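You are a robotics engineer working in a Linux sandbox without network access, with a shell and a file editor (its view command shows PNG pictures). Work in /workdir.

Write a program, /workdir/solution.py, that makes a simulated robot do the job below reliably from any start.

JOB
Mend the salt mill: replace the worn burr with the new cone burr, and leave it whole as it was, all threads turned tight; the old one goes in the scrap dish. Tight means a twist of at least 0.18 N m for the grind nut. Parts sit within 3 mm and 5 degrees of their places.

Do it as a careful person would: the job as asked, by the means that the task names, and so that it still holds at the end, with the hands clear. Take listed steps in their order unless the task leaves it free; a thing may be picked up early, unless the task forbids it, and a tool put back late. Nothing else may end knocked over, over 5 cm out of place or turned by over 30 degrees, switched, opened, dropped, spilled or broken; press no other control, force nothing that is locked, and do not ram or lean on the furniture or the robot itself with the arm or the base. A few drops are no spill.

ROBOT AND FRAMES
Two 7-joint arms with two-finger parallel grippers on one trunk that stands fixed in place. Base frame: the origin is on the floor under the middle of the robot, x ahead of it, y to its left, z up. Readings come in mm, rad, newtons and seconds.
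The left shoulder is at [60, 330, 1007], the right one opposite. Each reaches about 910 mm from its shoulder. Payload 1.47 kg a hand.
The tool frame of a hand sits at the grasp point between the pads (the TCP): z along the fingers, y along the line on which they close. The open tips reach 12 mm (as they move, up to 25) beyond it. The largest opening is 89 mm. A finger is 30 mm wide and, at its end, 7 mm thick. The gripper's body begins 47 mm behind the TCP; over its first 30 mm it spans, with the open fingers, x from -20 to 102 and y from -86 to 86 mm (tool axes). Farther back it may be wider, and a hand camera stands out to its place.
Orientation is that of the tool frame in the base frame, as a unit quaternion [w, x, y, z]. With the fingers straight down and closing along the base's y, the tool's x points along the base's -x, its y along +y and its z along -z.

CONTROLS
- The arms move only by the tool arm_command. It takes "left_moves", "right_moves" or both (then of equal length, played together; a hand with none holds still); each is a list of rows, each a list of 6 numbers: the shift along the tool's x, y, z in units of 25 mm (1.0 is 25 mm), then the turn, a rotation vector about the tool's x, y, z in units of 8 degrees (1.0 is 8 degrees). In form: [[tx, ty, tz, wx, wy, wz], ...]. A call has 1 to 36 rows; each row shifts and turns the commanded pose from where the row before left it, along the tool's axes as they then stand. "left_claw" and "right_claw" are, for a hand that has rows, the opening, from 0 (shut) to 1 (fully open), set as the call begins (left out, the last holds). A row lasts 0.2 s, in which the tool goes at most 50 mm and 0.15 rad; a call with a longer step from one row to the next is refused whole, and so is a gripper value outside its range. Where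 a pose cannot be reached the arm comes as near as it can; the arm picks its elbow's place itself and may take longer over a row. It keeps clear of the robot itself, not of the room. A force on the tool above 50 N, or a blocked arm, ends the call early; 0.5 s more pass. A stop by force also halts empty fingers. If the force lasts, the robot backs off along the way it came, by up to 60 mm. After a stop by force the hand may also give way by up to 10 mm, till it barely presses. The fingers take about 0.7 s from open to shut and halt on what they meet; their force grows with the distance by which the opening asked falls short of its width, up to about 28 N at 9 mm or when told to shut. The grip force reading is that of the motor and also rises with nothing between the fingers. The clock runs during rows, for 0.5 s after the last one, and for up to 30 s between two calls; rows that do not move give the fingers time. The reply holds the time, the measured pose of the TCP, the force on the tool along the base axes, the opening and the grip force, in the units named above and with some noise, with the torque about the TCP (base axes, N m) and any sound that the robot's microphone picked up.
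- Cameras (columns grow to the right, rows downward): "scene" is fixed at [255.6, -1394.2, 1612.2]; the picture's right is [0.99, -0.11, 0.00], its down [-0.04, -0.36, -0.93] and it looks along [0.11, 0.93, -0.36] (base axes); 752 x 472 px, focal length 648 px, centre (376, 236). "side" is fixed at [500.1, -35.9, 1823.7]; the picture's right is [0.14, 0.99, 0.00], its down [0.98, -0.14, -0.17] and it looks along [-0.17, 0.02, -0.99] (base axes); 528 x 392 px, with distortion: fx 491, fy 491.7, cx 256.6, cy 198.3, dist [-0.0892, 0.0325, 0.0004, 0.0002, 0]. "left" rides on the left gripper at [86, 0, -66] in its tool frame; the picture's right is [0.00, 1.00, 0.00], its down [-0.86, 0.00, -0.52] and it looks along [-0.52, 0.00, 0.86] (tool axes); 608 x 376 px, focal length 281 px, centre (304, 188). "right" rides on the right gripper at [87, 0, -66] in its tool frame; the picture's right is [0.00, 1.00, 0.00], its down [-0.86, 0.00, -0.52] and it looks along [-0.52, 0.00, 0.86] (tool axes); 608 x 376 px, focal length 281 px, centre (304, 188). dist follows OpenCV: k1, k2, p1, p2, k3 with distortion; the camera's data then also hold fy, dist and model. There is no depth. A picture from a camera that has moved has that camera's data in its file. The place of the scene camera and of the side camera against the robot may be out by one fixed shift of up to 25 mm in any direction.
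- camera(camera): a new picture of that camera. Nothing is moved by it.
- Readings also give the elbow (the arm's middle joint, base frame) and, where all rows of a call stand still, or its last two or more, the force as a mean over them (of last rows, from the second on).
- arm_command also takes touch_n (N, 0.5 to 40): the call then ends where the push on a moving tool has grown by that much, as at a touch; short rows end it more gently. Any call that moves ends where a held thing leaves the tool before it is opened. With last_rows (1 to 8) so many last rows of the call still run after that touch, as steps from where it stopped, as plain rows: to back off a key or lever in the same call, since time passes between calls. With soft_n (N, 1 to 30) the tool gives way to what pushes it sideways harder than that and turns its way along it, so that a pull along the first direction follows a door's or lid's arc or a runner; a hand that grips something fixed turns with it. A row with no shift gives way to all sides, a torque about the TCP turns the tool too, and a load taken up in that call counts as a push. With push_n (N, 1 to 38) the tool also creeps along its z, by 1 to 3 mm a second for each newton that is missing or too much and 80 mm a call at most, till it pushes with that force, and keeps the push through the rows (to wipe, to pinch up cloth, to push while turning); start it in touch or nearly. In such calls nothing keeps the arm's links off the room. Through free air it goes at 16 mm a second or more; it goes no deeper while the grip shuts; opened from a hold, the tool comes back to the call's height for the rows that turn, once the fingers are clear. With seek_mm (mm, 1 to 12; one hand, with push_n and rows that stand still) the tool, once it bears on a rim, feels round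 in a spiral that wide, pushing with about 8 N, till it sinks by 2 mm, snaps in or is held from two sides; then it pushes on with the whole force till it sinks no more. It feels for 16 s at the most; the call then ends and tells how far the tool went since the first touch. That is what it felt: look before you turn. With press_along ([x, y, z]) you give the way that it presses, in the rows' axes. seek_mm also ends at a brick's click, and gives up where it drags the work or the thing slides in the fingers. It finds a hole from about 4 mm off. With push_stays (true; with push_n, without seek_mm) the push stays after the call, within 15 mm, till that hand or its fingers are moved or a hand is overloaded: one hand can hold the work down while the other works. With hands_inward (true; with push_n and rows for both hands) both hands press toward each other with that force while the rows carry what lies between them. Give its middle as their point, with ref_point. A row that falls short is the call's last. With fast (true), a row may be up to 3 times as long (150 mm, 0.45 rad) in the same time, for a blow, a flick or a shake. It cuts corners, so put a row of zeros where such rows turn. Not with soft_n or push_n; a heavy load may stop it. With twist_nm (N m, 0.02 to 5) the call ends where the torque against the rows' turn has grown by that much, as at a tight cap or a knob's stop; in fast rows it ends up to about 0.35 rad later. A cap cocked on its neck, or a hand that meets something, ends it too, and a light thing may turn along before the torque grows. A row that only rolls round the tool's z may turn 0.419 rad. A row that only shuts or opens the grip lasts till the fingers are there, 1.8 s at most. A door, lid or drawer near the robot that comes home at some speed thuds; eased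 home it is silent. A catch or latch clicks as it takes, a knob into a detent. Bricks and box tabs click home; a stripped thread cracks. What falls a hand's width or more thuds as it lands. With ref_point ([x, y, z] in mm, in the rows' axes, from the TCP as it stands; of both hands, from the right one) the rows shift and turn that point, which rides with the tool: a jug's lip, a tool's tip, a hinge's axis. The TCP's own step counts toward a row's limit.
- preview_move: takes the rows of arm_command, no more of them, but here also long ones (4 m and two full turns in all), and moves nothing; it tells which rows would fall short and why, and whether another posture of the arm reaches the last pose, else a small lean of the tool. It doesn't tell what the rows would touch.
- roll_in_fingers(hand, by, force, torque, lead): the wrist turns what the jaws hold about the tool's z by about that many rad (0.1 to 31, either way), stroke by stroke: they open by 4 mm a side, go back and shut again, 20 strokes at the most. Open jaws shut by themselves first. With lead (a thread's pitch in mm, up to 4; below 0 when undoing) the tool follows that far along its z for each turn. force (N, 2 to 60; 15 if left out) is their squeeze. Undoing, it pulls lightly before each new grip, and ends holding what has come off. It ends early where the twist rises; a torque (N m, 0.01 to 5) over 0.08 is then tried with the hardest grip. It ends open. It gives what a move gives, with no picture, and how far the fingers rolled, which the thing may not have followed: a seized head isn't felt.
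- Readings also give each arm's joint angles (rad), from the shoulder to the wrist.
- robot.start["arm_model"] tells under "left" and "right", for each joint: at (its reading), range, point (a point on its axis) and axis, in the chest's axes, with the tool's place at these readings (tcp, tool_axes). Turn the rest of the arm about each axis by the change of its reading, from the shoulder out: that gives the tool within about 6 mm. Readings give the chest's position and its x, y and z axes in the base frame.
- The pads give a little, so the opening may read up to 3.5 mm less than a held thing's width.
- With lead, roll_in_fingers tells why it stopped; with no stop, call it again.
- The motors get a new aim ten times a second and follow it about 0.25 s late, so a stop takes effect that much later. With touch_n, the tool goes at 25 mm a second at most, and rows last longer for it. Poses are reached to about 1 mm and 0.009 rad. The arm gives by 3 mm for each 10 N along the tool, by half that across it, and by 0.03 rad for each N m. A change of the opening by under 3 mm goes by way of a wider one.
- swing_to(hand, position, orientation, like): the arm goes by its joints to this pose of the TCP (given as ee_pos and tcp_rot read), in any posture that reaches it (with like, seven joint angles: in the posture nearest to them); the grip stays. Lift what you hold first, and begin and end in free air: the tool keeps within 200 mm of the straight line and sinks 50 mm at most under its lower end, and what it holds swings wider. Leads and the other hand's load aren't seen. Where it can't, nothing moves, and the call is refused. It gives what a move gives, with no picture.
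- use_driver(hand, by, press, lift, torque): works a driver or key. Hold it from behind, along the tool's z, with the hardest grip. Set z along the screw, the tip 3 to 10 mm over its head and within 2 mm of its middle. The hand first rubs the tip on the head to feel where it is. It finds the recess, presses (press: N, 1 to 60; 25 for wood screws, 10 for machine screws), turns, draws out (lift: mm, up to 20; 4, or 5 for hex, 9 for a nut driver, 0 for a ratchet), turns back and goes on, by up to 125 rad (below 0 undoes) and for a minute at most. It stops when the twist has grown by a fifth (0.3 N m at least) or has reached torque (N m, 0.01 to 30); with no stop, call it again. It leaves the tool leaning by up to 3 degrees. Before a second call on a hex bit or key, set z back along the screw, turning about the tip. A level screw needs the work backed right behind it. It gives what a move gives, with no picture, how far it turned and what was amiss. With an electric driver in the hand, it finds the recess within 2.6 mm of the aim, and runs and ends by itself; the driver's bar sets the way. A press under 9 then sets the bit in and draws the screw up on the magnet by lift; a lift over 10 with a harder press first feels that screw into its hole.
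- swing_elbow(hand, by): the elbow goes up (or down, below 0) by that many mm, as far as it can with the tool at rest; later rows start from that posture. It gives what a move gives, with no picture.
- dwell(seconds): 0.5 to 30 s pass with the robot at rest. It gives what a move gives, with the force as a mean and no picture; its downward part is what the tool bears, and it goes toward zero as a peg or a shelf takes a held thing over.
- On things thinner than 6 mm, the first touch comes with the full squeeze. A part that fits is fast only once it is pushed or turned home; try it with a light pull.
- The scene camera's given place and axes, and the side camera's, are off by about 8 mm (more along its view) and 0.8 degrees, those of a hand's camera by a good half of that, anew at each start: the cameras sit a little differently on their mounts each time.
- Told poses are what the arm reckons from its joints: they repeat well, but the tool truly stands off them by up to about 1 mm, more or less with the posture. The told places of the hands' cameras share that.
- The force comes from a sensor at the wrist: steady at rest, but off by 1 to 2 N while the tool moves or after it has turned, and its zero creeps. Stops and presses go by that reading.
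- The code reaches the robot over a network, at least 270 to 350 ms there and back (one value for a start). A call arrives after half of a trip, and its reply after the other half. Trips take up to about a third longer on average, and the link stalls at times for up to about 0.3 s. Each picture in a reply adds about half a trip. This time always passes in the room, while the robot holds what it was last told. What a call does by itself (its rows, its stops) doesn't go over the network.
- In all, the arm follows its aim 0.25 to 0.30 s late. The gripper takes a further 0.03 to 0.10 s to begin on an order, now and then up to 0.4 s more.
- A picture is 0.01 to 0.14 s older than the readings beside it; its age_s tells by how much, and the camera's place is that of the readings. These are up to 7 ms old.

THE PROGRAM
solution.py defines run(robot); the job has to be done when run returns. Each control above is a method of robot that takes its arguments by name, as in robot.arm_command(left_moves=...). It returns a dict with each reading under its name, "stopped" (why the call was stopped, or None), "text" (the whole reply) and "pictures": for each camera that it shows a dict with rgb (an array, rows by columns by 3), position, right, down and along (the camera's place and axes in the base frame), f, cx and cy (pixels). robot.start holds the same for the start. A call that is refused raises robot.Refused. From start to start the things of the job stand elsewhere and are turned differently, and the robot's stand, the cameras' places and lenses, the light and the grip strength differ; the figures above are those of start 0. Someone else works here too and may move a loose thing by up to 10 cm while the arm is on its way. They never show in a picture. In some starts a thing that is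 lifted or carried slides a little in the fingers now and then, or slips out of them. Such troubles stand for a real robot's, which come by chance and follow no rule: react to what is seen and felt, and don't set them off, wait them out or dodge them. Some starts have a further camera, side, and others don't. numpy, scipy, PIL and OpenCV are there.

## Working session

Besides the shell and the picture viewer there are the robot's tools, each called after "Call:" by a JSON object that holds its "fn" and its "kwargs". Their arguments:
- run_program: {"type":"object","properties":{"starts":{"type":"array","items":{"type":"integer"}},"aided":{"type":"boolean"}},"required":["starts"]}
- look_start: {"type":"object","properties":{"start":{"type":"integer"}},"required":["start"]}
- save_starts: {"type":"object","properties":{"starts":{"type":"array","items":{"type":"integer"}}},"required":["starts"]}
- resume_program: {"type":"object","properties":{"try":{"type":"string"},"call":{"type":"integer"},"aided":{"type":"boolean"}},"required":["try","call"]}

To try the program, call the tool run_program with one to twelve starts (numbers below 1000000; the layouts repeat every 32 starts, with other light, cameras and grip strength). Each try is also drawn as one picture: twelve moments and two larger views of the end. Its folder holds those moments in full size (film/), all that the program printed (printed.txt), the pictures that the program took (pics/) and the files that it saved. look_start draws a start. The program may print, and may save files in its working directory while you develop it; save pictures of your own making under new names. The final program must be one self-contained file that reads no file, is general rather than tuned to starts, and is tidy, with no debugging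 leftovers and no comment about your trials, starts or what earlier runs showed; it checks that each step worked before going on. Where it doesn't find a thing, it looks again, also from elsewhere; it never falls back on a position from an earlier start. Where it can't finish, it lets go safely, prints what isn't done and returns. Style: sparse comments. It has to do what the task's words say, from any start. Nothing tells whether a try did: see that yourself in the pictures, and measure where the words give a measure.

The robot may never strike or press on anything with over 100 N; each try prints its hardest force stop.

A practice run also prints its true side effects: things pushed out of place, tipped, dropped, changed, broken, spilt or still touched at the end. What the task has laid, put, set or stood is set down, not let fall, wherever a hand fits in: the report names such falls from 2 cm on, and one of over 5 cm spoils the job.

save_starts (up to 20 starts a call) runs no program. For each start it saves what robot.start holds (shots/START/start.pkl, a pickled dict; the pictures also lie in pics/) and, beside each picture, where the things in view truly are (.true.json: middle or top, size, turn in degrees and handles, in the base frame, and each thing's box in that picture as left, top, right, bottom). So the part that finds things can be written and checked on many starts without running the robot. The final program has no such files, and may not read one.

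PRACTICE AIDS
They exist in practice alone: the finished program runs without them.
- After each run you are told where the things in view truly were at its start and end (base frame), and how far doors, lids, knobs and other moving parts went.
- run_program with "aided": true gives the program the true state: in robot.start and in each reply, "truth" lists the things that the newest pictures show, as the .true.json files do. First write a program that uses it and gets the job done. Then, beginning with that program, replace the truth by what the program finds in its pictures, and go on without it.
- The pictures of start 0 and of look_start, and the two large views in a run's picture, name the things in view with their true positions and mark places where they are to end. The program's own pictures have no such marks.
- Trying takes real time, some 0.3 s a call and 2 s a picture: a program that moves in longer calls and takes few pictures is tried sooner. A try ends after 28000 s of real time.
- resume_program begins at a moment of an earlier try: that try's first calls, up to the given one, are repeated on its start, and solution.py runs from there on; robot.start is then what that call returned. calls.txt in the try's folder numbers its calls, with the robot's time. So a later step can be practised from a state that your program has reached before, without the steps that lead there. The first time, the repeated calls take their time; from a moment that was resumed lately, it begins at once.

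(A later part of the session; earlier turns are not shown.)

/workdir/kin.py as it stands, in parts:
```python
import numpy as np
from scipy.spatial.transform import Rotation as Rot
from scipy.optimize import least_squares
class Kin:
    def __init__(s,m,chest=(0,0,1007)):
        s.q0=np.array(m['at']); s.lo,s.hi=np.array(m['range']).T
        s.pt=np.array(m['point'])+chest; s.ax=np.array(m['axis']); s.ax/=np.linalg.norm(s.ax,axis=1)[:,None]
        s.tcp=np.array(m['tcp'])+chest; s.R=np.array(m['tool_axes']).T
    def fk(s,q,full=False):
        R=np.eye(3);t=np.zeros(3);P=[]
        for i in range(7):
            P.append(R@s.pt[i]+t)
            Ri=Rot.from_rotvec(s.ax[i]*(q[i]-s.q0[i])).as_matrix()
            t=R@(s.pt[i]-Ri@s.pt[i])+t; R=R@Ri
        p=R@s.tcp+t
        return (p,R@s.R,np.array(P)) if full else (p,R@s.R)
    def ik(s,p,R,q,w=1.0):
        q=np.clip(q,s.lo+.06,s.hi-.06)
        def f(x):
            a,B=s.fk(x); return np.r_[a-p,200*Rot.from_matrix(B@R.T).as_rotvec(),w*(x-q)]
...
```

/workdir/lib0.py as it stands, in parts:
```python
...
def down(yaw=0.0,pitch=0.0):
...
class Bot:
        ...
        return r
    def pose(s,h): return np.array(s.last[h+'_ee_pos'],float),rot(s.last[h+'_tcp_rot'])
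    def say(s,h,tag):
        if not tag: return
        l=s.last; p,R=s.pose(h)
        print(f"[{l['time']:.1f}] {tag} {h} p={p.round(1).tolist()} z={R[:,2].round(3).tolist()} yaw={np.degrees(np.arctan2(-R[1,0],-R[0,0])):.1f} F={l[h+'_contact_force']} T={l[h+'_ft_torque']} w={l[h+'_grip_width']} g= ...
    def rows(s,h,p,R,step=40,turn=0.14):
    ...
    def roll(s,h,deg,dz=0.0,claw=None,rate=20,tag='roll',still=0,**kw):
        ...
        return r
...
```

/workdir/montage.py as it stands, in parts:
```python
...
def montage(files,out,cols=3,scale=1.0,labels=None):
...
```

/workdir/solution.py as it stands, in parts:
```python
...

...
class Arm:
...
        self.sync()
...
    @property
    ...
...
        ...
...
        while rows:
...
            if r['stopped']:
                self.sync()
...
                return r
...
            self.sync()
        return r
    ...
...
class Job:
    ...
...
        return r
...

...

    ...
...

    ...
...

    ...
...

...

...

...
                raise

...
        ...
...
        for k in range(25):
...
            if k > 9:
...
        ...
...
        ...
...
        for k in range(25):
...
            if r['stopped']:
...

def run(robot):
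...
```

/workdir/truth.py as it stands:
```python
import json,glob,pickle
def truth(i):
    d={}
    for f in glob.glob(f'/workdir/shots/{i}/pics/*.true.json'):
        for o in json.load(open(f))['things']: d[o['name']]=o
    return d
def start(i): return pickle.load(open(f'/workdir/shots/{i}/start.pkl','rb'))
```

```bash
cd /workdir
cat > aided1.py <<'E'
import json
import numpy as np
from scipy.spatial.transform import Rotation

COUNTER = 890.0
UP = np.array([0.0, 0.0, 1.0])
STILL = [0.0] * 6
WORK_YAW = -188.0
STROKE = 160.0
PARTS = {'mill cap': (28, 50, -12), 'grind nut': (14, 14, 11.5), 'worn burr': (14.5, 26, 11), 'cone burr': (14.5, 26, 11)}

def tool_axes(yaw, pitch=0.0):
    return Rotation.from_euler('ZY', [yaw, -pitch], degrees=True).as_matrix() @ np.diag([-1.0, 1.0, -1.0])

class Dropped(Exception): pass

class Arm:
    def __init__(self, job, side):
        self.job, self.side = job, side
        model = job.robot.start['arm_model'][side]
        pts = np.array(model['point']) + job.robot.start['chest position']
        self.shoulder = pts[0]
        self.span = np.linalg.norm(pts[3] - pts[1]) + np.linalg.norm(pts[5] - pts[3])
        self.yaw, self.pitch = 0.0, 0.0
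        self.sync()
    def read(self, key): return self.job.state[f'{self.side}_{key}']
    @property
    def pos(self): return np.array(self.read('ee_pos'), float)
    @property
    def axes(self): return Rotation.from_quat(np.roll(self.read('tcp_rot'), -1)).as_matrix()
    def sync(self): self.aim, self.aim_axes = self.pos, self.axes
    def slack(self, pos, axes):
        v = pos - 247 * axes[:, 2] - self.shoulder
        along = v @ axes[:, 2]
        return self.span - 12 - np.hypot(np.linalg.norm(v - along * axes[:, 2]) - 76, along)
    def leaned(self, pos, axes):
        out = pos - self.shoulder
        about = np.cross(out, UP); about /= np.linalg.norm(about)
        for deg in np.arange(0, 50, 0.5):
            a = Rotation.from_rotvec(about * np.radians(deg)).as_matrix() @ axes
            if self.slack(pos, a) >= 0: break
        return a
    def send(self, rows, width=None, **kw):
        args = {f'{self.side}_moves': [[float(v) for v in r] for r in rows]}
        if width is not None: args[f'{self.side}_claw'] = float(np.clip(width / 89, 0, 1))
        return self.job.note(self.job.robot.arm_command(**args, **kw))
    def go(self, pos=None, yaw=None, pitch=None, width=None, step=35.0, rest=0, wait=0, **kw):
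        pos = self.aim if pos is None else np.array(pos, float)
        yaw = self.yaw if yaw is None else yaw
        pitch = self.pitch if pitch is None else pitch
        d = np.linalg.norm(pos - self.aim)
        turn = 22.0 if d < 2 and pitch == 0 == self.pitch and self.slack(pos, tool_axes(0)) > 0 else 7.0
        n = int(np.ceil(max(d / step, np.hypot(yaw - self.yaw, pitch - self.pitch) / turn, 1)))
        rows, p, a, p0 = [STILL] * wait, self.aim, self.aim_axes, self.aim
        for t in np.arange(1, n + 1) / n:
            q = p0 + t * (pos - p0)
            b = self.leaned(q, tool_axes(self.yaw + t * (yaw - self.yaw), self.pitch + t * (pitch - self.pitch)))
            w = Rotation.from_matrix(a.T @ b).as_rotvec()
            k = int(np.ceil(max(np.linalg.norm(w) / (0.41 if np.linalg.norm(w[:2]) < 1e-4 and turn > 7 else 0.145), 1)))
            for _ in range(k):
                rows.append([*(a.T @ (q - p) / k / 25), *(np.degrees(w) / k / 8)])
                a = a @ Rotation.from_rotvec(w / k).as_matrix()
            p, a = q, b
        rows += [STILL] * rest
        self.aim, self.aim_axes, self.yaw, self.pitch = p, a, yaw, pitch
        while rows:
            r = self.send(rows[:36], width, **kw); rows = rows[36:]
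            if r['stopped']:
                self.sync()
                y = np.degrees(np.arctan2(-self.axes[0, 1], self.axes[1, 1]))
                self.yaw = y + 360 * round((yaw - y) / 360)
                if 'touch_n' not in kw and 'twist_nm' not in kw or not ('changed by' in r['stopped'] or 'torque grew' in r['stopped']):
                    print('  STOP', self.side, r['stopped'])
                    if self.job.held and self.side == 'right': raise Dropped
                return r
        err = np.linalg.norm(self.pos - self.aim)
        if err > 4 and not self.job.loaded:
            print('  short', self.side, pos.round(), yaw, pitch, self.pos, self.read('joint angles'), [l for l in r['text'].split('\n') if not l.startswith(('left_', 'right_', 'chest', 'time'))])
            self.sync()
        return r
    def settle(self):
        target = self.aim
        for _ in range(3):
            err = self.pos - target
            if np.linalg.norm(err) < 0.6: break
            self.aim = target + 0.7 * err
            self.go(target, rest=1)
    def grip(self, width):
        self.send([STILL], width); return self.read('grip_width')
    def force(self):
        return np.array(self.send([STILL] * 2)[f'{self.side}_mean force'])
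    def push(self, n, rows=6, **kw):
        r = self.send([STILL] * rows, push_n=n, **kw); self.sync(); return r

def hand_points(w):
    boxes = [((-15, 15), (w/2, w/2+14), (-35, 22)), ((-15, 15), (-w/2-14, -w/2), (-35, 22)), ((-18, 18), (-w/2-42, w/2+42), (-100, -40)),
             ((-38, 38), (-56, 56), (-200, -65)), ((-60, -38), (-20, 20), (-135, -95)), ((40, 110), (-14, 14), (-120, -55))]
    return np.vstack([np.stack(np.meshgrid(*[np.linspace(a, b, int((b-a)/14)+2) for a, b in box]), -1).reshape(-1, 3) for box in boxes])

class Job:
    def __init__(self, robot):
        self.robot, self.state, self.truth, self.log = robot, {}, {}, []
        self.held, self.rel, self.loaded = None, None, False
        self.note(robot.start)
        self.left, self.right = Arm(self, 'left'), Arm(self, 'right')
        self.mill_top = 155
        self.parked = {}
    def note(self, r):
        self.state.update(r)
        if r.get('heard'): print(f"  [{r['time']}] heard", r['heard'])
        t = r.get('truth') or []
        for o in (t.get('things', []) if isinstance(t, dict) else t):
            old = self.truth.get(o['name']); self.truth[o['name']] = o
            if 'centre' not in o: continue
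            if o['name'] == self.held:
                rel = np.r_[self.right.axes.T @ (np.array(o['centre']) - self.right.pos), o['tilt']]
                if self.rel is None or np.abs(rel - self.rel).max() > 1.8:
                    if self.rel is not None: print(f"  [{r['time']}] SLID {self.held} {self.rel.round(1)} -> {rel.round(1)} tcp {self.right.pos} w {self.right.read('grip_width')}")
                    self.rel = rel
            elif old and np.linalg.norm(np.array(o['centre'][:2]) - old['centre'][:2]) > 4 and o['name'] in (*PARTS, 'salt mill', 'scrap dish'):
                print(f"  [{r['time']}] MOVED {o['name']} {old['centre']} {old['yaw']} -> {o['centre']} {o['yaw']} tilt {o['tilt']} L {self.state['left_ee_pos']} R {self.state['right_ee_pos']}")
        return r
    def look(self, tag, cam='right'):
        r = self.note(self.robot.camera(camera=cam))
        self.log.append(dict(tag=tag, cam=cam, time=r['time'], pos=self.state[cam + '_ee_pos'], rot=self.state[cam + '_tcp_rot'], width=self.state[cam + '_grip_width'],
                             held=self.held, truth={n: o for n, o in self.truth.items() if n in (*PARTS, 'salt mill', 'scrap dish', 'teaspoon')}))
        json.dump(self.log, open('log.json', 'w'))
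    def xy(self, name): return np.array(self.truth[name]['centre'][:2])
    def at(self, xy, h): return np.array([xy[0], xy[1], COUNTER + h])
    def say(self, s): print(f"[{self.state['time']:.0f}] {s}", flush=True)

    def best_pose(self, pos, width, leans=(0,), prefer=None, skip=()):
        obs = [(*self.xy('salt mill'), 30, 116), (*self.xy('salt mill'), 28 if self.mill_top == 155 else 15, self.mill_top)]
        obs += [(*self.xy(n), PARTS[n][0], PARTS[n][1]) for n in self.parked if n not in skip]
        if 'scrap dish' in self.truth and 'scrap dish' not in skip: obs.append((*self.xy('scrap dish'), 60, 20))
        if 'kettle base' in self.truth: obs.append((*self.xy('kettle base'), 110, 240))
        obs = np.array(obs); H = hand_points(width); out = pos - self.right.shoulder
        radial = np.degrees(np.arctan2(out[1], out[0])); best = None
        for pitch in leans:
            for yaw in np.arange(radial - 335, radial - 20, 10):
                a = tool_axes(yaw, pitch)
                if self.right.slack(pos, a) < 5: continue
                P = H @ a.T + pos
                c = np.maximum(np.linalg.norm(P[:, None, :2] - obs[:, :2], axis=2) - obs[:, 2], P[:, None, 2] - COUNTER - obs[:, 3]).min()
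                s = min(c, 25) - 0.8 * abs(pitch) - 0.02 * abs(yaw - (self.right.yaw if prefer is None else prefer))
                if best is None or s > best[0]: best = (s, yaw, pitch, c)
        return best[1], best[2]

    def travel(self, pos, yaw, pitch=0.0, width=None):
        arm = self.right
        top = max(COUNTER + 195, pos[2])
        if arm.aim[2] < top - 1: arm.go([*arm.aim[:2], top], step=25)
        arm.go([*pos[:2], top], yaw, pitch, width, step=30)
        if pos[2] < top: arm.go(pos, step=25)

    def hold_mill(self, tag):
        L, R = self.left, self.right
        d = np.array([np.cos(np.radians(-8)), np.sin(np.radians(-8)), 0])
        for _ in range(4):
            m = self.xy('salt mill')
            self.travel(self.at(m, 200), WORK_YAW, width=89); self.look(tag + '_above')
            m = self.xy('salt mill'); g = self.at(m, 76) - 8 * d
            if L.pitch == 0: L.go([g[0] - 110, max(g[1] + 120, 150), COUNTER + 200], -8, 55, 89)
            L.go(g - 130 * d + 40 * UP); L.go(g - 75 * d)
            self.look(tag + '_pre'); self.look(tag + '_pre', 'left')
            if np.linalg.norm(self.xy('salt mill') - m) < 4: break
            L.go(g - 150 * d + 60 * UP)
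        L.go(g, step=15); L.settle(); w = L.grip(0)
        self.say(f"held {w} F {L.read('contact_force')} mill {self.truth['salt mill']['centre']} tilt {self.truth['salt mill']['tilt']}")
        for y in (WORK_YAW + 70, WORK_YAW - 70):
            R.go(self.at(self.xy('salt mill'), 185), y); self.look(tag + '_held')
        self.axis = self.xy('salt mill')
        R.go(yaw=WORK_YAW)

    def let_go(self):
        L = self.left
        d = np.array([np.cos(np.radians(-8)), np.sin(np.radians(-8)), 0])
        L.grip(89); L.go(L.aim - 75 * d, step=20); L.go(L.aim - 40 * d + 100 * UP)
        L.go([330, 380, 1150], 0, 0)

    def free_spot(self, r):
        m = self.xy('salt mill'); best = None
        edge = self.truth['kitchen scale']['centre'][0] - 355
        for x in np.arange(edge + 70, edge + 190, 10):
            for y in np.arange(m[1] - 330, m[1] - 110, 10):
                p = np.array([x, y])
                c = min([np.linalg.norm(p - self.xy(n)) - PARTS[n][0] for n in self.parked] + [np.linalg.norm(p - self.xy('scrap dish')) - 65, np.linalg.norm(p - m) - 70]) - r
                s = min(c, 55) - 0.1 * np.linalg.norm(p - m) - 0.1 * abs(x - edge - 130)
                if best is None or s > best[0]: best = (s, p)
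        return best[1]

    def close_on(self, name):
        w = self.right.grip(0)
        self.held, self.rel = name, None
        self.look('grip_' + name)
        return abs(w - 2 * PARTS[name][0]) < 3

    def put(self, name, xy, yaw, pitch=0.0, floor=0.0):
        R = self.right; r, h, over = PARTS[name]
        z = floor + h + over
        self.travel(self.at(xy, z + 16), yaw, pitch); self.look('carry_' + name)
        R.go(self.at(xy, z - 6), step=3, touch_n=2)
        self.say(f"put {name} dz {R.pos[2] - COUNTER - z:.1f}")
        self.held = None
        R.grip(min(2 * r + 22, 89)); self.parked[name] = xy
        R.go(R.aim + 45 * UP, step=20); self.look('put_' + name)

    def pick(self, name, prefer=None):
        R = self.right; r, h, over = PARTS[name]; width = min(2 * r + 24, 89)
        for _ in range(5):
            o = self.truth[name]
            if o['tilt'] > 10: raise RuntimeError(f'{name} tipped {o}')
            xy = self.xy(name); pos = self.at(xy, h + over)
            yaw, pitch = self.best_pose(pos, width, (0, 10, -10, 18, -18, 26, -26, 34, -34), prefer, (name,))
            if prefer is not None and pitch == 0: yaw = prefer
            self.travel(pos + 100 * UP, yaw, pitch, width); self.look('far_' + name)
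            if np.linalg.norm(self.xy(name) - xy) > 5: continue
            R.go(pos + (h + 14 - (h + over - 22)) * UP, step=25); self.look('near_' + name)
            if np.linalg.norm(self.xy(name) - xy) > 5: continue
            R.go(pos, step=15); R.settle()
            if self.close_on(name):
                self.parked.pop(name, None); return
            self.held = None; R.grip(width)
        raise RuntimeError('pick')

    def insert(self, name, rim, seat, n=5):
        R = self.right; r, h, over = PARTS[name]
        self.travel(self.at(self.axis, max(144, self.mill_top) + 12 + h + over), WORK_YAW); self.look('over_' + name)
        off = self.xy(name) - R.pos[:2]
        xy = self.axis - off
        R.go(self.at(xy, rim + 3 + h + over), step=10); R.settle(); self.look('ready_' + name)
        R.go(self.at(xy, seat + h + over - 4), step=2.5, touch_n=2)
        z0 = R.pos[2] - COUNTER - h - over
        R.push(n); z1 = R.pos[2] - COUNTER - h - over
        if z1 > rim - 3: R.push(8, 3, seek_mm=5)
        self.say(f"insert {name} touch {z0:.1f} push {z1:.1f} end {R.pos[2] - COUNTER - h - over:.1f} seat {seat} F {R.read('contact_force')} {self.truth[name]['centre']} {self.truth[name]['tilt']}")

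    def retry(self, name, fn):
        for _ in range(3):
            try: return fn()
            except Dropped:
                self.held = None; self.right.grip(0); self.look('drop_' + name); self.note(self.robot.camera(camera='scene')); self.note(self.robot.dwell(seconds=2))
                self.say(f"DROPPED {self.truth[name]} tcp {self.right.pos}")
                raise

    def run(self):
        L, R = self.left, self.right
        self.look('start')
        L.go([330, 380, 1150], 0, 0)
        for y in (60, -120, -300):
            R.go([400, y, 1150], -20 if y < -200 else 0, 0); self.look('survey')
        self.parked['cone burr'] = self.xy('cone burr')
        R.go([420, -200, 1130], -100)
        self.hold_mill('cap')
        R.go(self.at(self.axis, 155 - 12), step=15); R.settle(); self.close_on('mill cap')
        self.loaded = True; R.go(R.aim + 15 * UP, step=3); self.loaded = False
        self.mill_top = 145
        self.retry('mill cap', lambda: self.put('mill cap', self.free_spot(28), WORK_YAW))
        self.travel(self.at(self.axis, 185), WORK_YAW, width=44); self.look('nut_on')
        self.axis = self.xy('salt mill')
        z = 145 + 11.5; R.go(self.at(self.axis, z), step=15); R.settle()
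        for k in range(25):
            R.go(self.at(self.axis, z), WORK_YAW - STROKE / 2, width=40, wait=2 if k else 0); R.grip(0)
            z += STROKE / 360
            f0 = R.go(self.at(self.axis, z), WORK_YAW + STROKE / 2, rest=2)['right_mean force'][2]
            if k > 9:
                f1 = R.go(self.at(self.axis, z + 2), rest=3)['right_mean force'][2]
                print('   pull', k, f0, f1)
                if f1 - f0 > -1.5 and f1 > -2.5: break
        self.held, self.rel = 'grind nut', None
        R.go(R.aim + 14 * UP, step=4); self.mill_top = 144
        self.retry('grind nut', lambda: self.put('grind nut', self.free_spot(14), WORK_YAW))
        self.travel(self.at(self.axis, 180), WORK_YAW, width=46); self.look('worn_on')
        R.go(self.at(self.axis, 131 + 11), step=15); R.settle(); self.close_on('worn burr')
        def scrap():
            R.go(R.aim + 48 * UP, step=6); self.look('worn_off')
            self.let_go()
            for _ in range(3):
                xy = self.xy('scrap dish'); pos = self.at(xy, 41)
                yaw, pitch = self.best_pose(pos, 50, (0, 6, -6, 12, -12, 18, -18, 26, -26), None, ('scrap dish',))
                self.travel(pos + 90 * UP, yaw, pitch); self.look('far_dish')
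                if np.linalg.norm(self.xy('scrap dish') - xy) < 5: break
            R.go(pos + 30 * UP, step=20); self.look('near_dish')
            R.go(pos - 8 * UP, step=3, touch_n=2); self.held = None
            R.grip(48); R.go(R.aim + 50 * UP, step=20); self.look('put_worn burr')
            self.say(f"scrap {self.truth['worn burr']['centre']} tilt {self.truth['worn burr']['tilt']} dish {xy} pitch {pitch}")
        self.retry('worn burr', scrap)
        self.pick('cone burr')
        def stage():
            xy = self.free_spot(14.5); pitch = R.pitch
            yaw, _ = self.best_pose(self.at(xy, 37), 52, (pitch,))
            self.put('cone burr', xy, yaw, pitch)
        self.retry('cone burr', stage)
        self.hold_mill('bare')
        self.pick('cone burr', WORK_YAW)
        self.retry('cone burr', lambda: self.insert('cone burr', 144, 105))
        self.held = None; R.grip(46); R.go(self.at(self.axis, 180), step=15); self.look('burr_on')
        self.pick('grind nut', WORK_YAW)
        self.retry('grind nut', lambda: self.insert('grind nut', 144, 137))
        self.held = None; z = 151 + 11.5
        for k in range(25):
            R.go(self.at(self.axis, z), WORK_YAW + STROKE / 2, width=40, wait=2); R.grip(0)
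            z -= STROKE / 360
            r = R.go(self.at(self.axis, z), WORK_YAW - STROKE / 2, twist_nm=0.1)
            if r['stopped']:
                self.say(f"twist stop k {k} yaw {R.yaw:.0f} T {R.read('ft_torque')} {L.read('ft_torque')} nut {self.truth['grind nut']['centre']} {self.truth['grind nut']['yaw']} {r['stopped'][:30]}")
                if self.truth['grind nut']['centre'][2] < 1028.5: break
        R.go(self.at(self.axis, 156.5), WORK_YAW + 30, width=40, wait=2); R.force(); t0 = R.read('ft_torque')[2]; l0 = L.read('ft_torque')[2]; R.grip(0); T = []
        for k in range(30):
            R.go(yaw=R.yaw - 2.5, rest=2); T.append((round(R.read('ft_torque')[2] - t0, 2), round(L.read('ft_torque')[2] - l0, 2)))
            if T[-1][0] - T[-1][1] > 0.56: break
        self.say(f'tight {T}')
        R.grip(44); R.go(self.at(self.axis, 185), WORK_YAW, step=15); self.look('nut_back'); self.mill_top = 145
        self.pick('mill cap', WORK_YAW)
        self.retry('mill cap', lambda: self.insert('mill cap', 115, 105, 18))
        self.held = None; R.grip(89); R.go(self.at(self.axis, 195), step=15); self.look('cap_back')
        self.let_go(); self.look('end')
        self.say(str([(n, self.truth[n]['centre'], self.truth[n]['yaw'], self.truth[n]['tilt']) for n in ('salt mill', 'mill cap')]))

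def run(robot):
    try: Job(robot).run()
    except Dropped: print('ended by drop')
E
cp aided1.py solution.py
```

```text
(no output)
```

Call:
{"fn": "run_program", "kwargs": {"starts": [1,4], "aided": true}}

```text
start 1: the program crashed; ended at 1 s after 1 calls; force stops 0; side effects: none; picture: runs/014_start1/film.png
truly, at the start (base frame, mm): salt mill middle [522.0, -60.0, 962.0], turned -100.0 degrees; cone burr middle [502.0, 16.0, 903.0], turned -121.0 degrees; mill cap middle [522.0, -60.0, 1020.0], turned -100.0 degrees; scrap top [465.0, 178.0, 894.0], turned 129.0 degrees; scrap dish middle [465.0, 178.0, 900.0], turned 129.0 degrees
truly, at the end (base frame, mm): salt mill middle [522.0, -60.0, 962.0], turned -100.0 degrees; cone burr middle [502.0, 16.0, 903.0], turned -121.0 degrees; mill cap middle [522.0, -60.0, 1020.0], turned -100.0 degrees; scrap top [465.0, 178.0, 894.0], turned 129.0 degrees; scrap dish middle [465.0, 178.0, 900.0], turned 129.0 degrees
Traceback (most recent call last):
  File "solution.py", line 321, in run
    try: Job(robot).run()
         ~~~~~~~~~~~~~~^^
  File "solution.py", line 248, in run
    self.look('start')
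    ~~~~~~~~~^^^^^^^^^
  File "solution.py", line 125, in look
    self.log.append(dict(tag=tag, cam=cam, time=r['time'], pos=self.state[cam + '_ee_pos'], rot=self.state[cam + '_tcp_rot'], width=self.state[cam + '_grip_width'],
                                                ~^^^^^^^^
KeyError: 'time'

start 4: the program crashed; ended at 0 s after 1 calls; force stops 0; side effects: none; picture: runs/014_start4/film.png
truly, at the start (base frame, mm): salt mill middle [655.0, -146.0, 962.0], turned -60.0 degrees; cone burr middle [682.0, 64.0, 903.0], turned 164.0 degrees; mill cap middle [655.0, -146.0, 1020.0], turned -60.0 degrees; scrap top [597.0, 163.0, 894.0], turned -106.0 degrees
truly, at the end (base frame, mm): salt mill middle [655.0, -146.0, 962.0], turned -60.0 degrees; cone burr middle [682.0, 64.0, 903.0], turned 164.0 degrees; mill cap middle [655.0, -146.0, 1020.0], turned -60.0 degrees; scrap top [597.0, 163.0, 894.0], turned -106.0 degrees
Traceback (most recent call last):
  File "solution.py", line 321, in run
    try: Job(robot).run()
         ~~~~~~~~~~~~~~^^
  File "solution.py", line 248, in run
    self.look('start')
    ~~~~~~~~~^^^^^^^^^
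  File "solution.py", line 125, in look
    self.log.append(dict(tag=tag, cam=cam, time=r['time'], pos=self.state[cam + '_ee_pos'], rot=self.state[cam + '_tcp_rot'], width=self.state[cam + '_grip_width'],
                                                ~^^^^^^^^
KeyError: 'time'
```

```bash
cd /workdir && sed -i "s/r\['time'\]/self.state['time']/g; s/edge = self.truth\['kitchen scale'\]\['centre'\]\[0\] - 355/edge = self.truth['kitchen scale']['centre'][0] - 355 if 'kitchen scale' in self.truth else m[0] - 120/" aided1.py && cp aided1.py solution.py
```

```text
(no output)
```

Call:
{"fn": "run_program", "kwargs": {"starts": [1,4], "aided": true}}

```text
start 1: the program ran to its end; ended at 535 s after 290 calls; force stops 0; side effects: none; picture: runs/015_start1/film.png
truly, at the start (base frame, mm): salt mill middle [522.0, -60.0, 962.0], turned -100.0 degrees; cone burr middle [502.0, 16.0, 903.0], turned -121.0 degrees; mill cap middle [522.0, -60.0, 1020.0], turned -100.0 degrees; scrap top [465.0, 178.0, 894.0], turned 129.0 degrees; scrap dish middle [465.0, 178.0, 900.0], turned 129.0 degrees
truly, at the end (base frame, mm): salt mill middle [522.0, -58.0, 962.0], turned -100.0 degrees; cone burr middle [522.0, -58.0, 1008.0], turned -143.0 degrees; mill cap middle [522.0, -58.0, 1020.0], turned -100.0 degrees; worn burr middle [465.0, 178.0, 907.0], turned -103.0 degrees; scrap top [465.0, 178.0, 894.0], turned 129.0 degrees; kitchen scale tare button middle [654.0, -145.0, 909.0], slid to -0.0 (shut 0.0, open 2.0); teaspoon middle [620.0, 150.0, 897.0], turned -90.0 degrees; kitchen scale middle [740.0, -90.0, 899.0], turned -90.0 degrees; kettle switch middle [713.0, 113.0, 928.0], turned to 0.0 degrees (shut 0.0, open 14.0);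 scrap dish middle [465.0, 178.0, 900.0], turned 129.0 degrees; cereal bowl middle [690.0, -280.0, 921.0], turned -90.0 degrees; kettle middle [810.0, 137.0, 1004.0], turned -90.0 degrees; kettle lid middle [811.0, 165.0, 1105.0], turned to -0.0 degrees (shut 0.0, open 82.0); kettle base middle [810.0, 168.0, 901.0], turned -90.0 degrees; tumbler middle [800.0, -370.0, 936.0], turned -90.0 degrees
truly, parts that move: kettle switch turns from 0 (shut) to 14 (open) degrees: 0 at the start, 0 to 0 on the way, 0 at the end; kitchen scale tare button slides from 0 (shut) to 2 (open) mm: -0 at the start, -0 to -0 on the way, -0 at the end; kettle lid turns from 0 (shut) to 82 (open) degrees: -0 at the start, -0 to -0 on the way, -0 at the end; cutlery drawer slides from 0 (shut) to 420 (open) mm: 0 at the start, 0 to 0 on the way, 0 at the end; store cupboard door turns from 0 (shut) to 100 (open) degrees: 0 at the start, 0 to 0 on the way, 0 at the end
[32] held 55.6 F [-0.7, -2.2, 0.8] mill [522.0, -59.0, 962.0] tilt 0
  [47.9] heard pop
[56] put mill cap dz 0.4
  short right [ 522.  -59. 1051.] -268.0 0.0 [ 521.9  -58.9 1055.2] [0.447, 0.201, 0.094, 1.539, -0.014, 1.405, 2.077] ["right joints allow a turn about the tool's z of: [0.873, -5.236]"]
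   pull 10 8.09 5.56
   pull 11 0.45 -3.24
   pull 12 0.52 -3.16
   pull 13 0.54 0.01
[199] put grind nut dz -0.7
  [232.4] SLID worn burr [-0.2  0.4 24.1  0. ] -> [ 0.   0.4 24.7  5. ] tcp [ 464.5  178.6 1084.6] w 28.4
  [234.1] SLID worn burr [ 0.   0.4 24.7  5. ] -> [-0.1 -0.1 24.5  0. ] tcp [ 465.1  177.9 1020.5] w 28.4
[243] scrap [465.0, 178.0, 907.0] tilt 0 dish [465. 178.] pitch 0
[268] put cone burr dz 0.1
[291] held 55.6 F [-0.3, -0.8, 0.8] mill [522.0, -58.0, 962.0] tilt 0
[328] insert cone burr touch 130.0 push 117.0 end 117.0 seat 105 F [0.0, -0.1, -0.3] [522.0, -58.0, 1020.0] 0
[357] insert grind nut touch 142.2 push 136.8 end 136.8 seat 137 F [-1.2, -1.4, 5.8] [522.0, -58.0, 1034.0] 0
  short right [ 522.  -58. 1052.] -108.0 0.0 [ 521.8  -57.2 1047.6] [0.15, 0.213, 0.438, 1.569, -0.094, 1.377, -0.658] ["right joints allow a turn about the tool's z of: [3.665, -2.443]"]
[446] twist stop k 11 yaw -133 T [0.04, -0.01, 0.01] [0.04, 0.05, -0.07] nut [522.0, -58.0, 1029.0] -88.0 stopped in row 3 (right hand):
[465] twist stop k 14 yaw -166 T [0.03, -0.01, -0.06] [0.06, 0.02, 0.05] nut [522.0, -58.0, 1028.0] -101.0 stopped in row 5 (right hand):
[496] tight [(0.09, -0.15), (0.11, -0.19), (0.12, -0.17), (0.08, -0.11), (0.1, -0.11), (0.13, -0.16), (0.17, -0.22), (0.2, -0.25), (0.15, -0.22), (0.14, -0.19), (0.13, -0.19), (0.08, -0.14), (0.1, -0.12), (0.1, -0.15), (0.13, -0.2), (0.19, -0.26), (0.23, -0.28), (0.35, -0.42)]
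  [521.6] heard snap
[522] insert mill cap touch 106.8 push 105.3 end 105.3 seat 105 F [-5.2, -3.2, 17.1] [522.0, -58.0, 1020.0] 0
  short right [ 522.  -58. 1085.] -187.79580024036872 0.0 [ 522.8  -57.8 1072.6] [0.333, 0.211, 0.229, 1.482, -0.045, 1.454, 0.698] ["right joints allow a turn about the tool's z of: [2.443, -3.84]"]
[534] [('salt mill', [522.0, -58.0, 962.0], -100.0, 0), ('mill cap', [522.0, -58.0, 1020.0], -100.0, 0)]

start 4: the program ran to its end; ended at 158 s after 82 calls; force stops 0; side effects: sm body is still touched; picture: runs/015_start4/film.png
truly, at the start (base frame, mm): salt mill middle [655.0, -146.0, 962.0], turned -60.0 degrees; cone burr middle [682.0, 64.0, 903.0], turned 164.0 degrees; mill cap middle [655.0, -146.0, 1020.0], turned -60.0 degrees; scrap top [597.0, 163.0, 894.0], turned -106.0 degrees
truly, at the end (base frame, mm): salt mill middle [655.0, -146.0, 963.0], turned -62.0 degrees; cone burr middle [682.0, 64.0, 903.0], turned 164.0 degrees; grind nut middle [654.0, -145.0, 1033.0], turned -93.0 degrees; mill cap middle [666.0, -305.0, 915.0], turned -60.0 degrees; worn burr middle [655.0, -145.0, 1009.0], turned -62.0 degrees; scrap top [597.0, 163.0, 894.0], turned -106.0 degrees; kitchen scale tare button middle [804.0, -195.0, 909.0], slid to -0.0 (shut 0.0, open 2.0); kitchen scale middle [890.0, -140.0, 899.0], turned -90.0 degrees; teaspoon middle [770.0, 100.0, 897.0], turned -90.0 degrees; cereal bowl middle [840.0, -330.0, 921.0], turned -90.0 degrees; kettle switch middle [863.0, 62.0, 928.0], turned to 0.0 degrees (shut 0.0, open 14.0); scrap dish middle [597.0, 163.0, 900.0], turned -106.0 degrees; kettle middle [960.0, 86.0, 1004.0], turned -90.0 degrees; kettle lid middle [961.0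, 114.0, 1105.0], turned to -0.0 degrees (shut 0.0, open 82.0); tumbler middle [950.0, -420.0, 936.0], turned -90.0 degrees; kettle base middle [960.0, 118.0, 901.0], turned -90.0 degrees
truly, parts that move: kitchen scale tare button slides from 0 (shut) to 2 (open) mm: -0 at the start, -0 to -0 on the way, -0 at the end; kettle switch turns from 0 (shut) to 14 (open) degrees: 0 at the start, 0 to 0 on the way, 0 at the end; cutlery drawer slides from 0 (shut) to 420 (open) mm: 0 at the start, 0 to 0 on the way, 0 at the end; kettle lid turns from 0 (shut) to 82 (open) degrees: -0 at the start, -0 to -0 on the way, -0 at the end
[32] held 55.1 F [0.3, 0.0, -0.9] mill [655.0, -146.0, 962.0] tilt 0
  [45.3] heard pop
[54] put mill cap dz 0.0
  short right [ 655. -146. 1051.] -268.0 0.0 [ 655.  -145.9 1055.1] [0.461, 0.597, -0.283, 0.979, 0.155, 1.585, 1.765] ["right joints allow a turn about the tool's z of: [1.396, -5.061]"]
  short right [ 655. -146. 1051.] -108.0 0.0 [ 655.  -146.8 1055.5] [0.206, 0.579, 0.159, 0.995, -0.086, 1.569, -0.92] ["right joints allow a turn about the tool's z of: [4.189, -2.269]"]
   pull 10 7.18 8.91
  short right [ 655. -146. 1067.] -108.0 0.0 [ 655.7 -145.6 1059.1] [0.218, 0.607, 0.155, 0.934, -0.094, 1.613, -0.916] ["right joints allow a turn about the tool's z of: [4.189, -2.269]"]
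  [152.4] SLID grind nut [ 0.6 -0.8 22.1  0. ] -> [-1.  -1.5 33.1  4. ] tcp [ 654.9 -144.7 1081.1] w 23.1
  short right [ 656. -146. 1085.] -108.0 0.0 [ 654.9 -144.7 1081.1] [0.223, 0.644, 0.157, 0.812, -0.089, 1.695, -0.92] ["right joints allow a turn about the tool's z of: [4.189, -2.269]"]
  [153.3] SLID grind nut [-1.  -1.5 33.1  4. ] -> [-0.3 -0.9 58.2  1. ] tcp [ 654.4 -145.5 1091.2] w 0.0
  STOP right stopped in row 1 (right hand): the held thing left the tool; the commanded pose is now the measured one
[158] DROPPED {'name': 'grind nut', 'centre': [654.0, -145.0, 1033.0], 'size': [28.0, 28.0, 14.0], 'yaw': -93.0, 'tilt': 1, 'foot_top_z': [1026.0, 1041.0]} tcp [ 654.6 -145.  1090.4]
ended by drop
```

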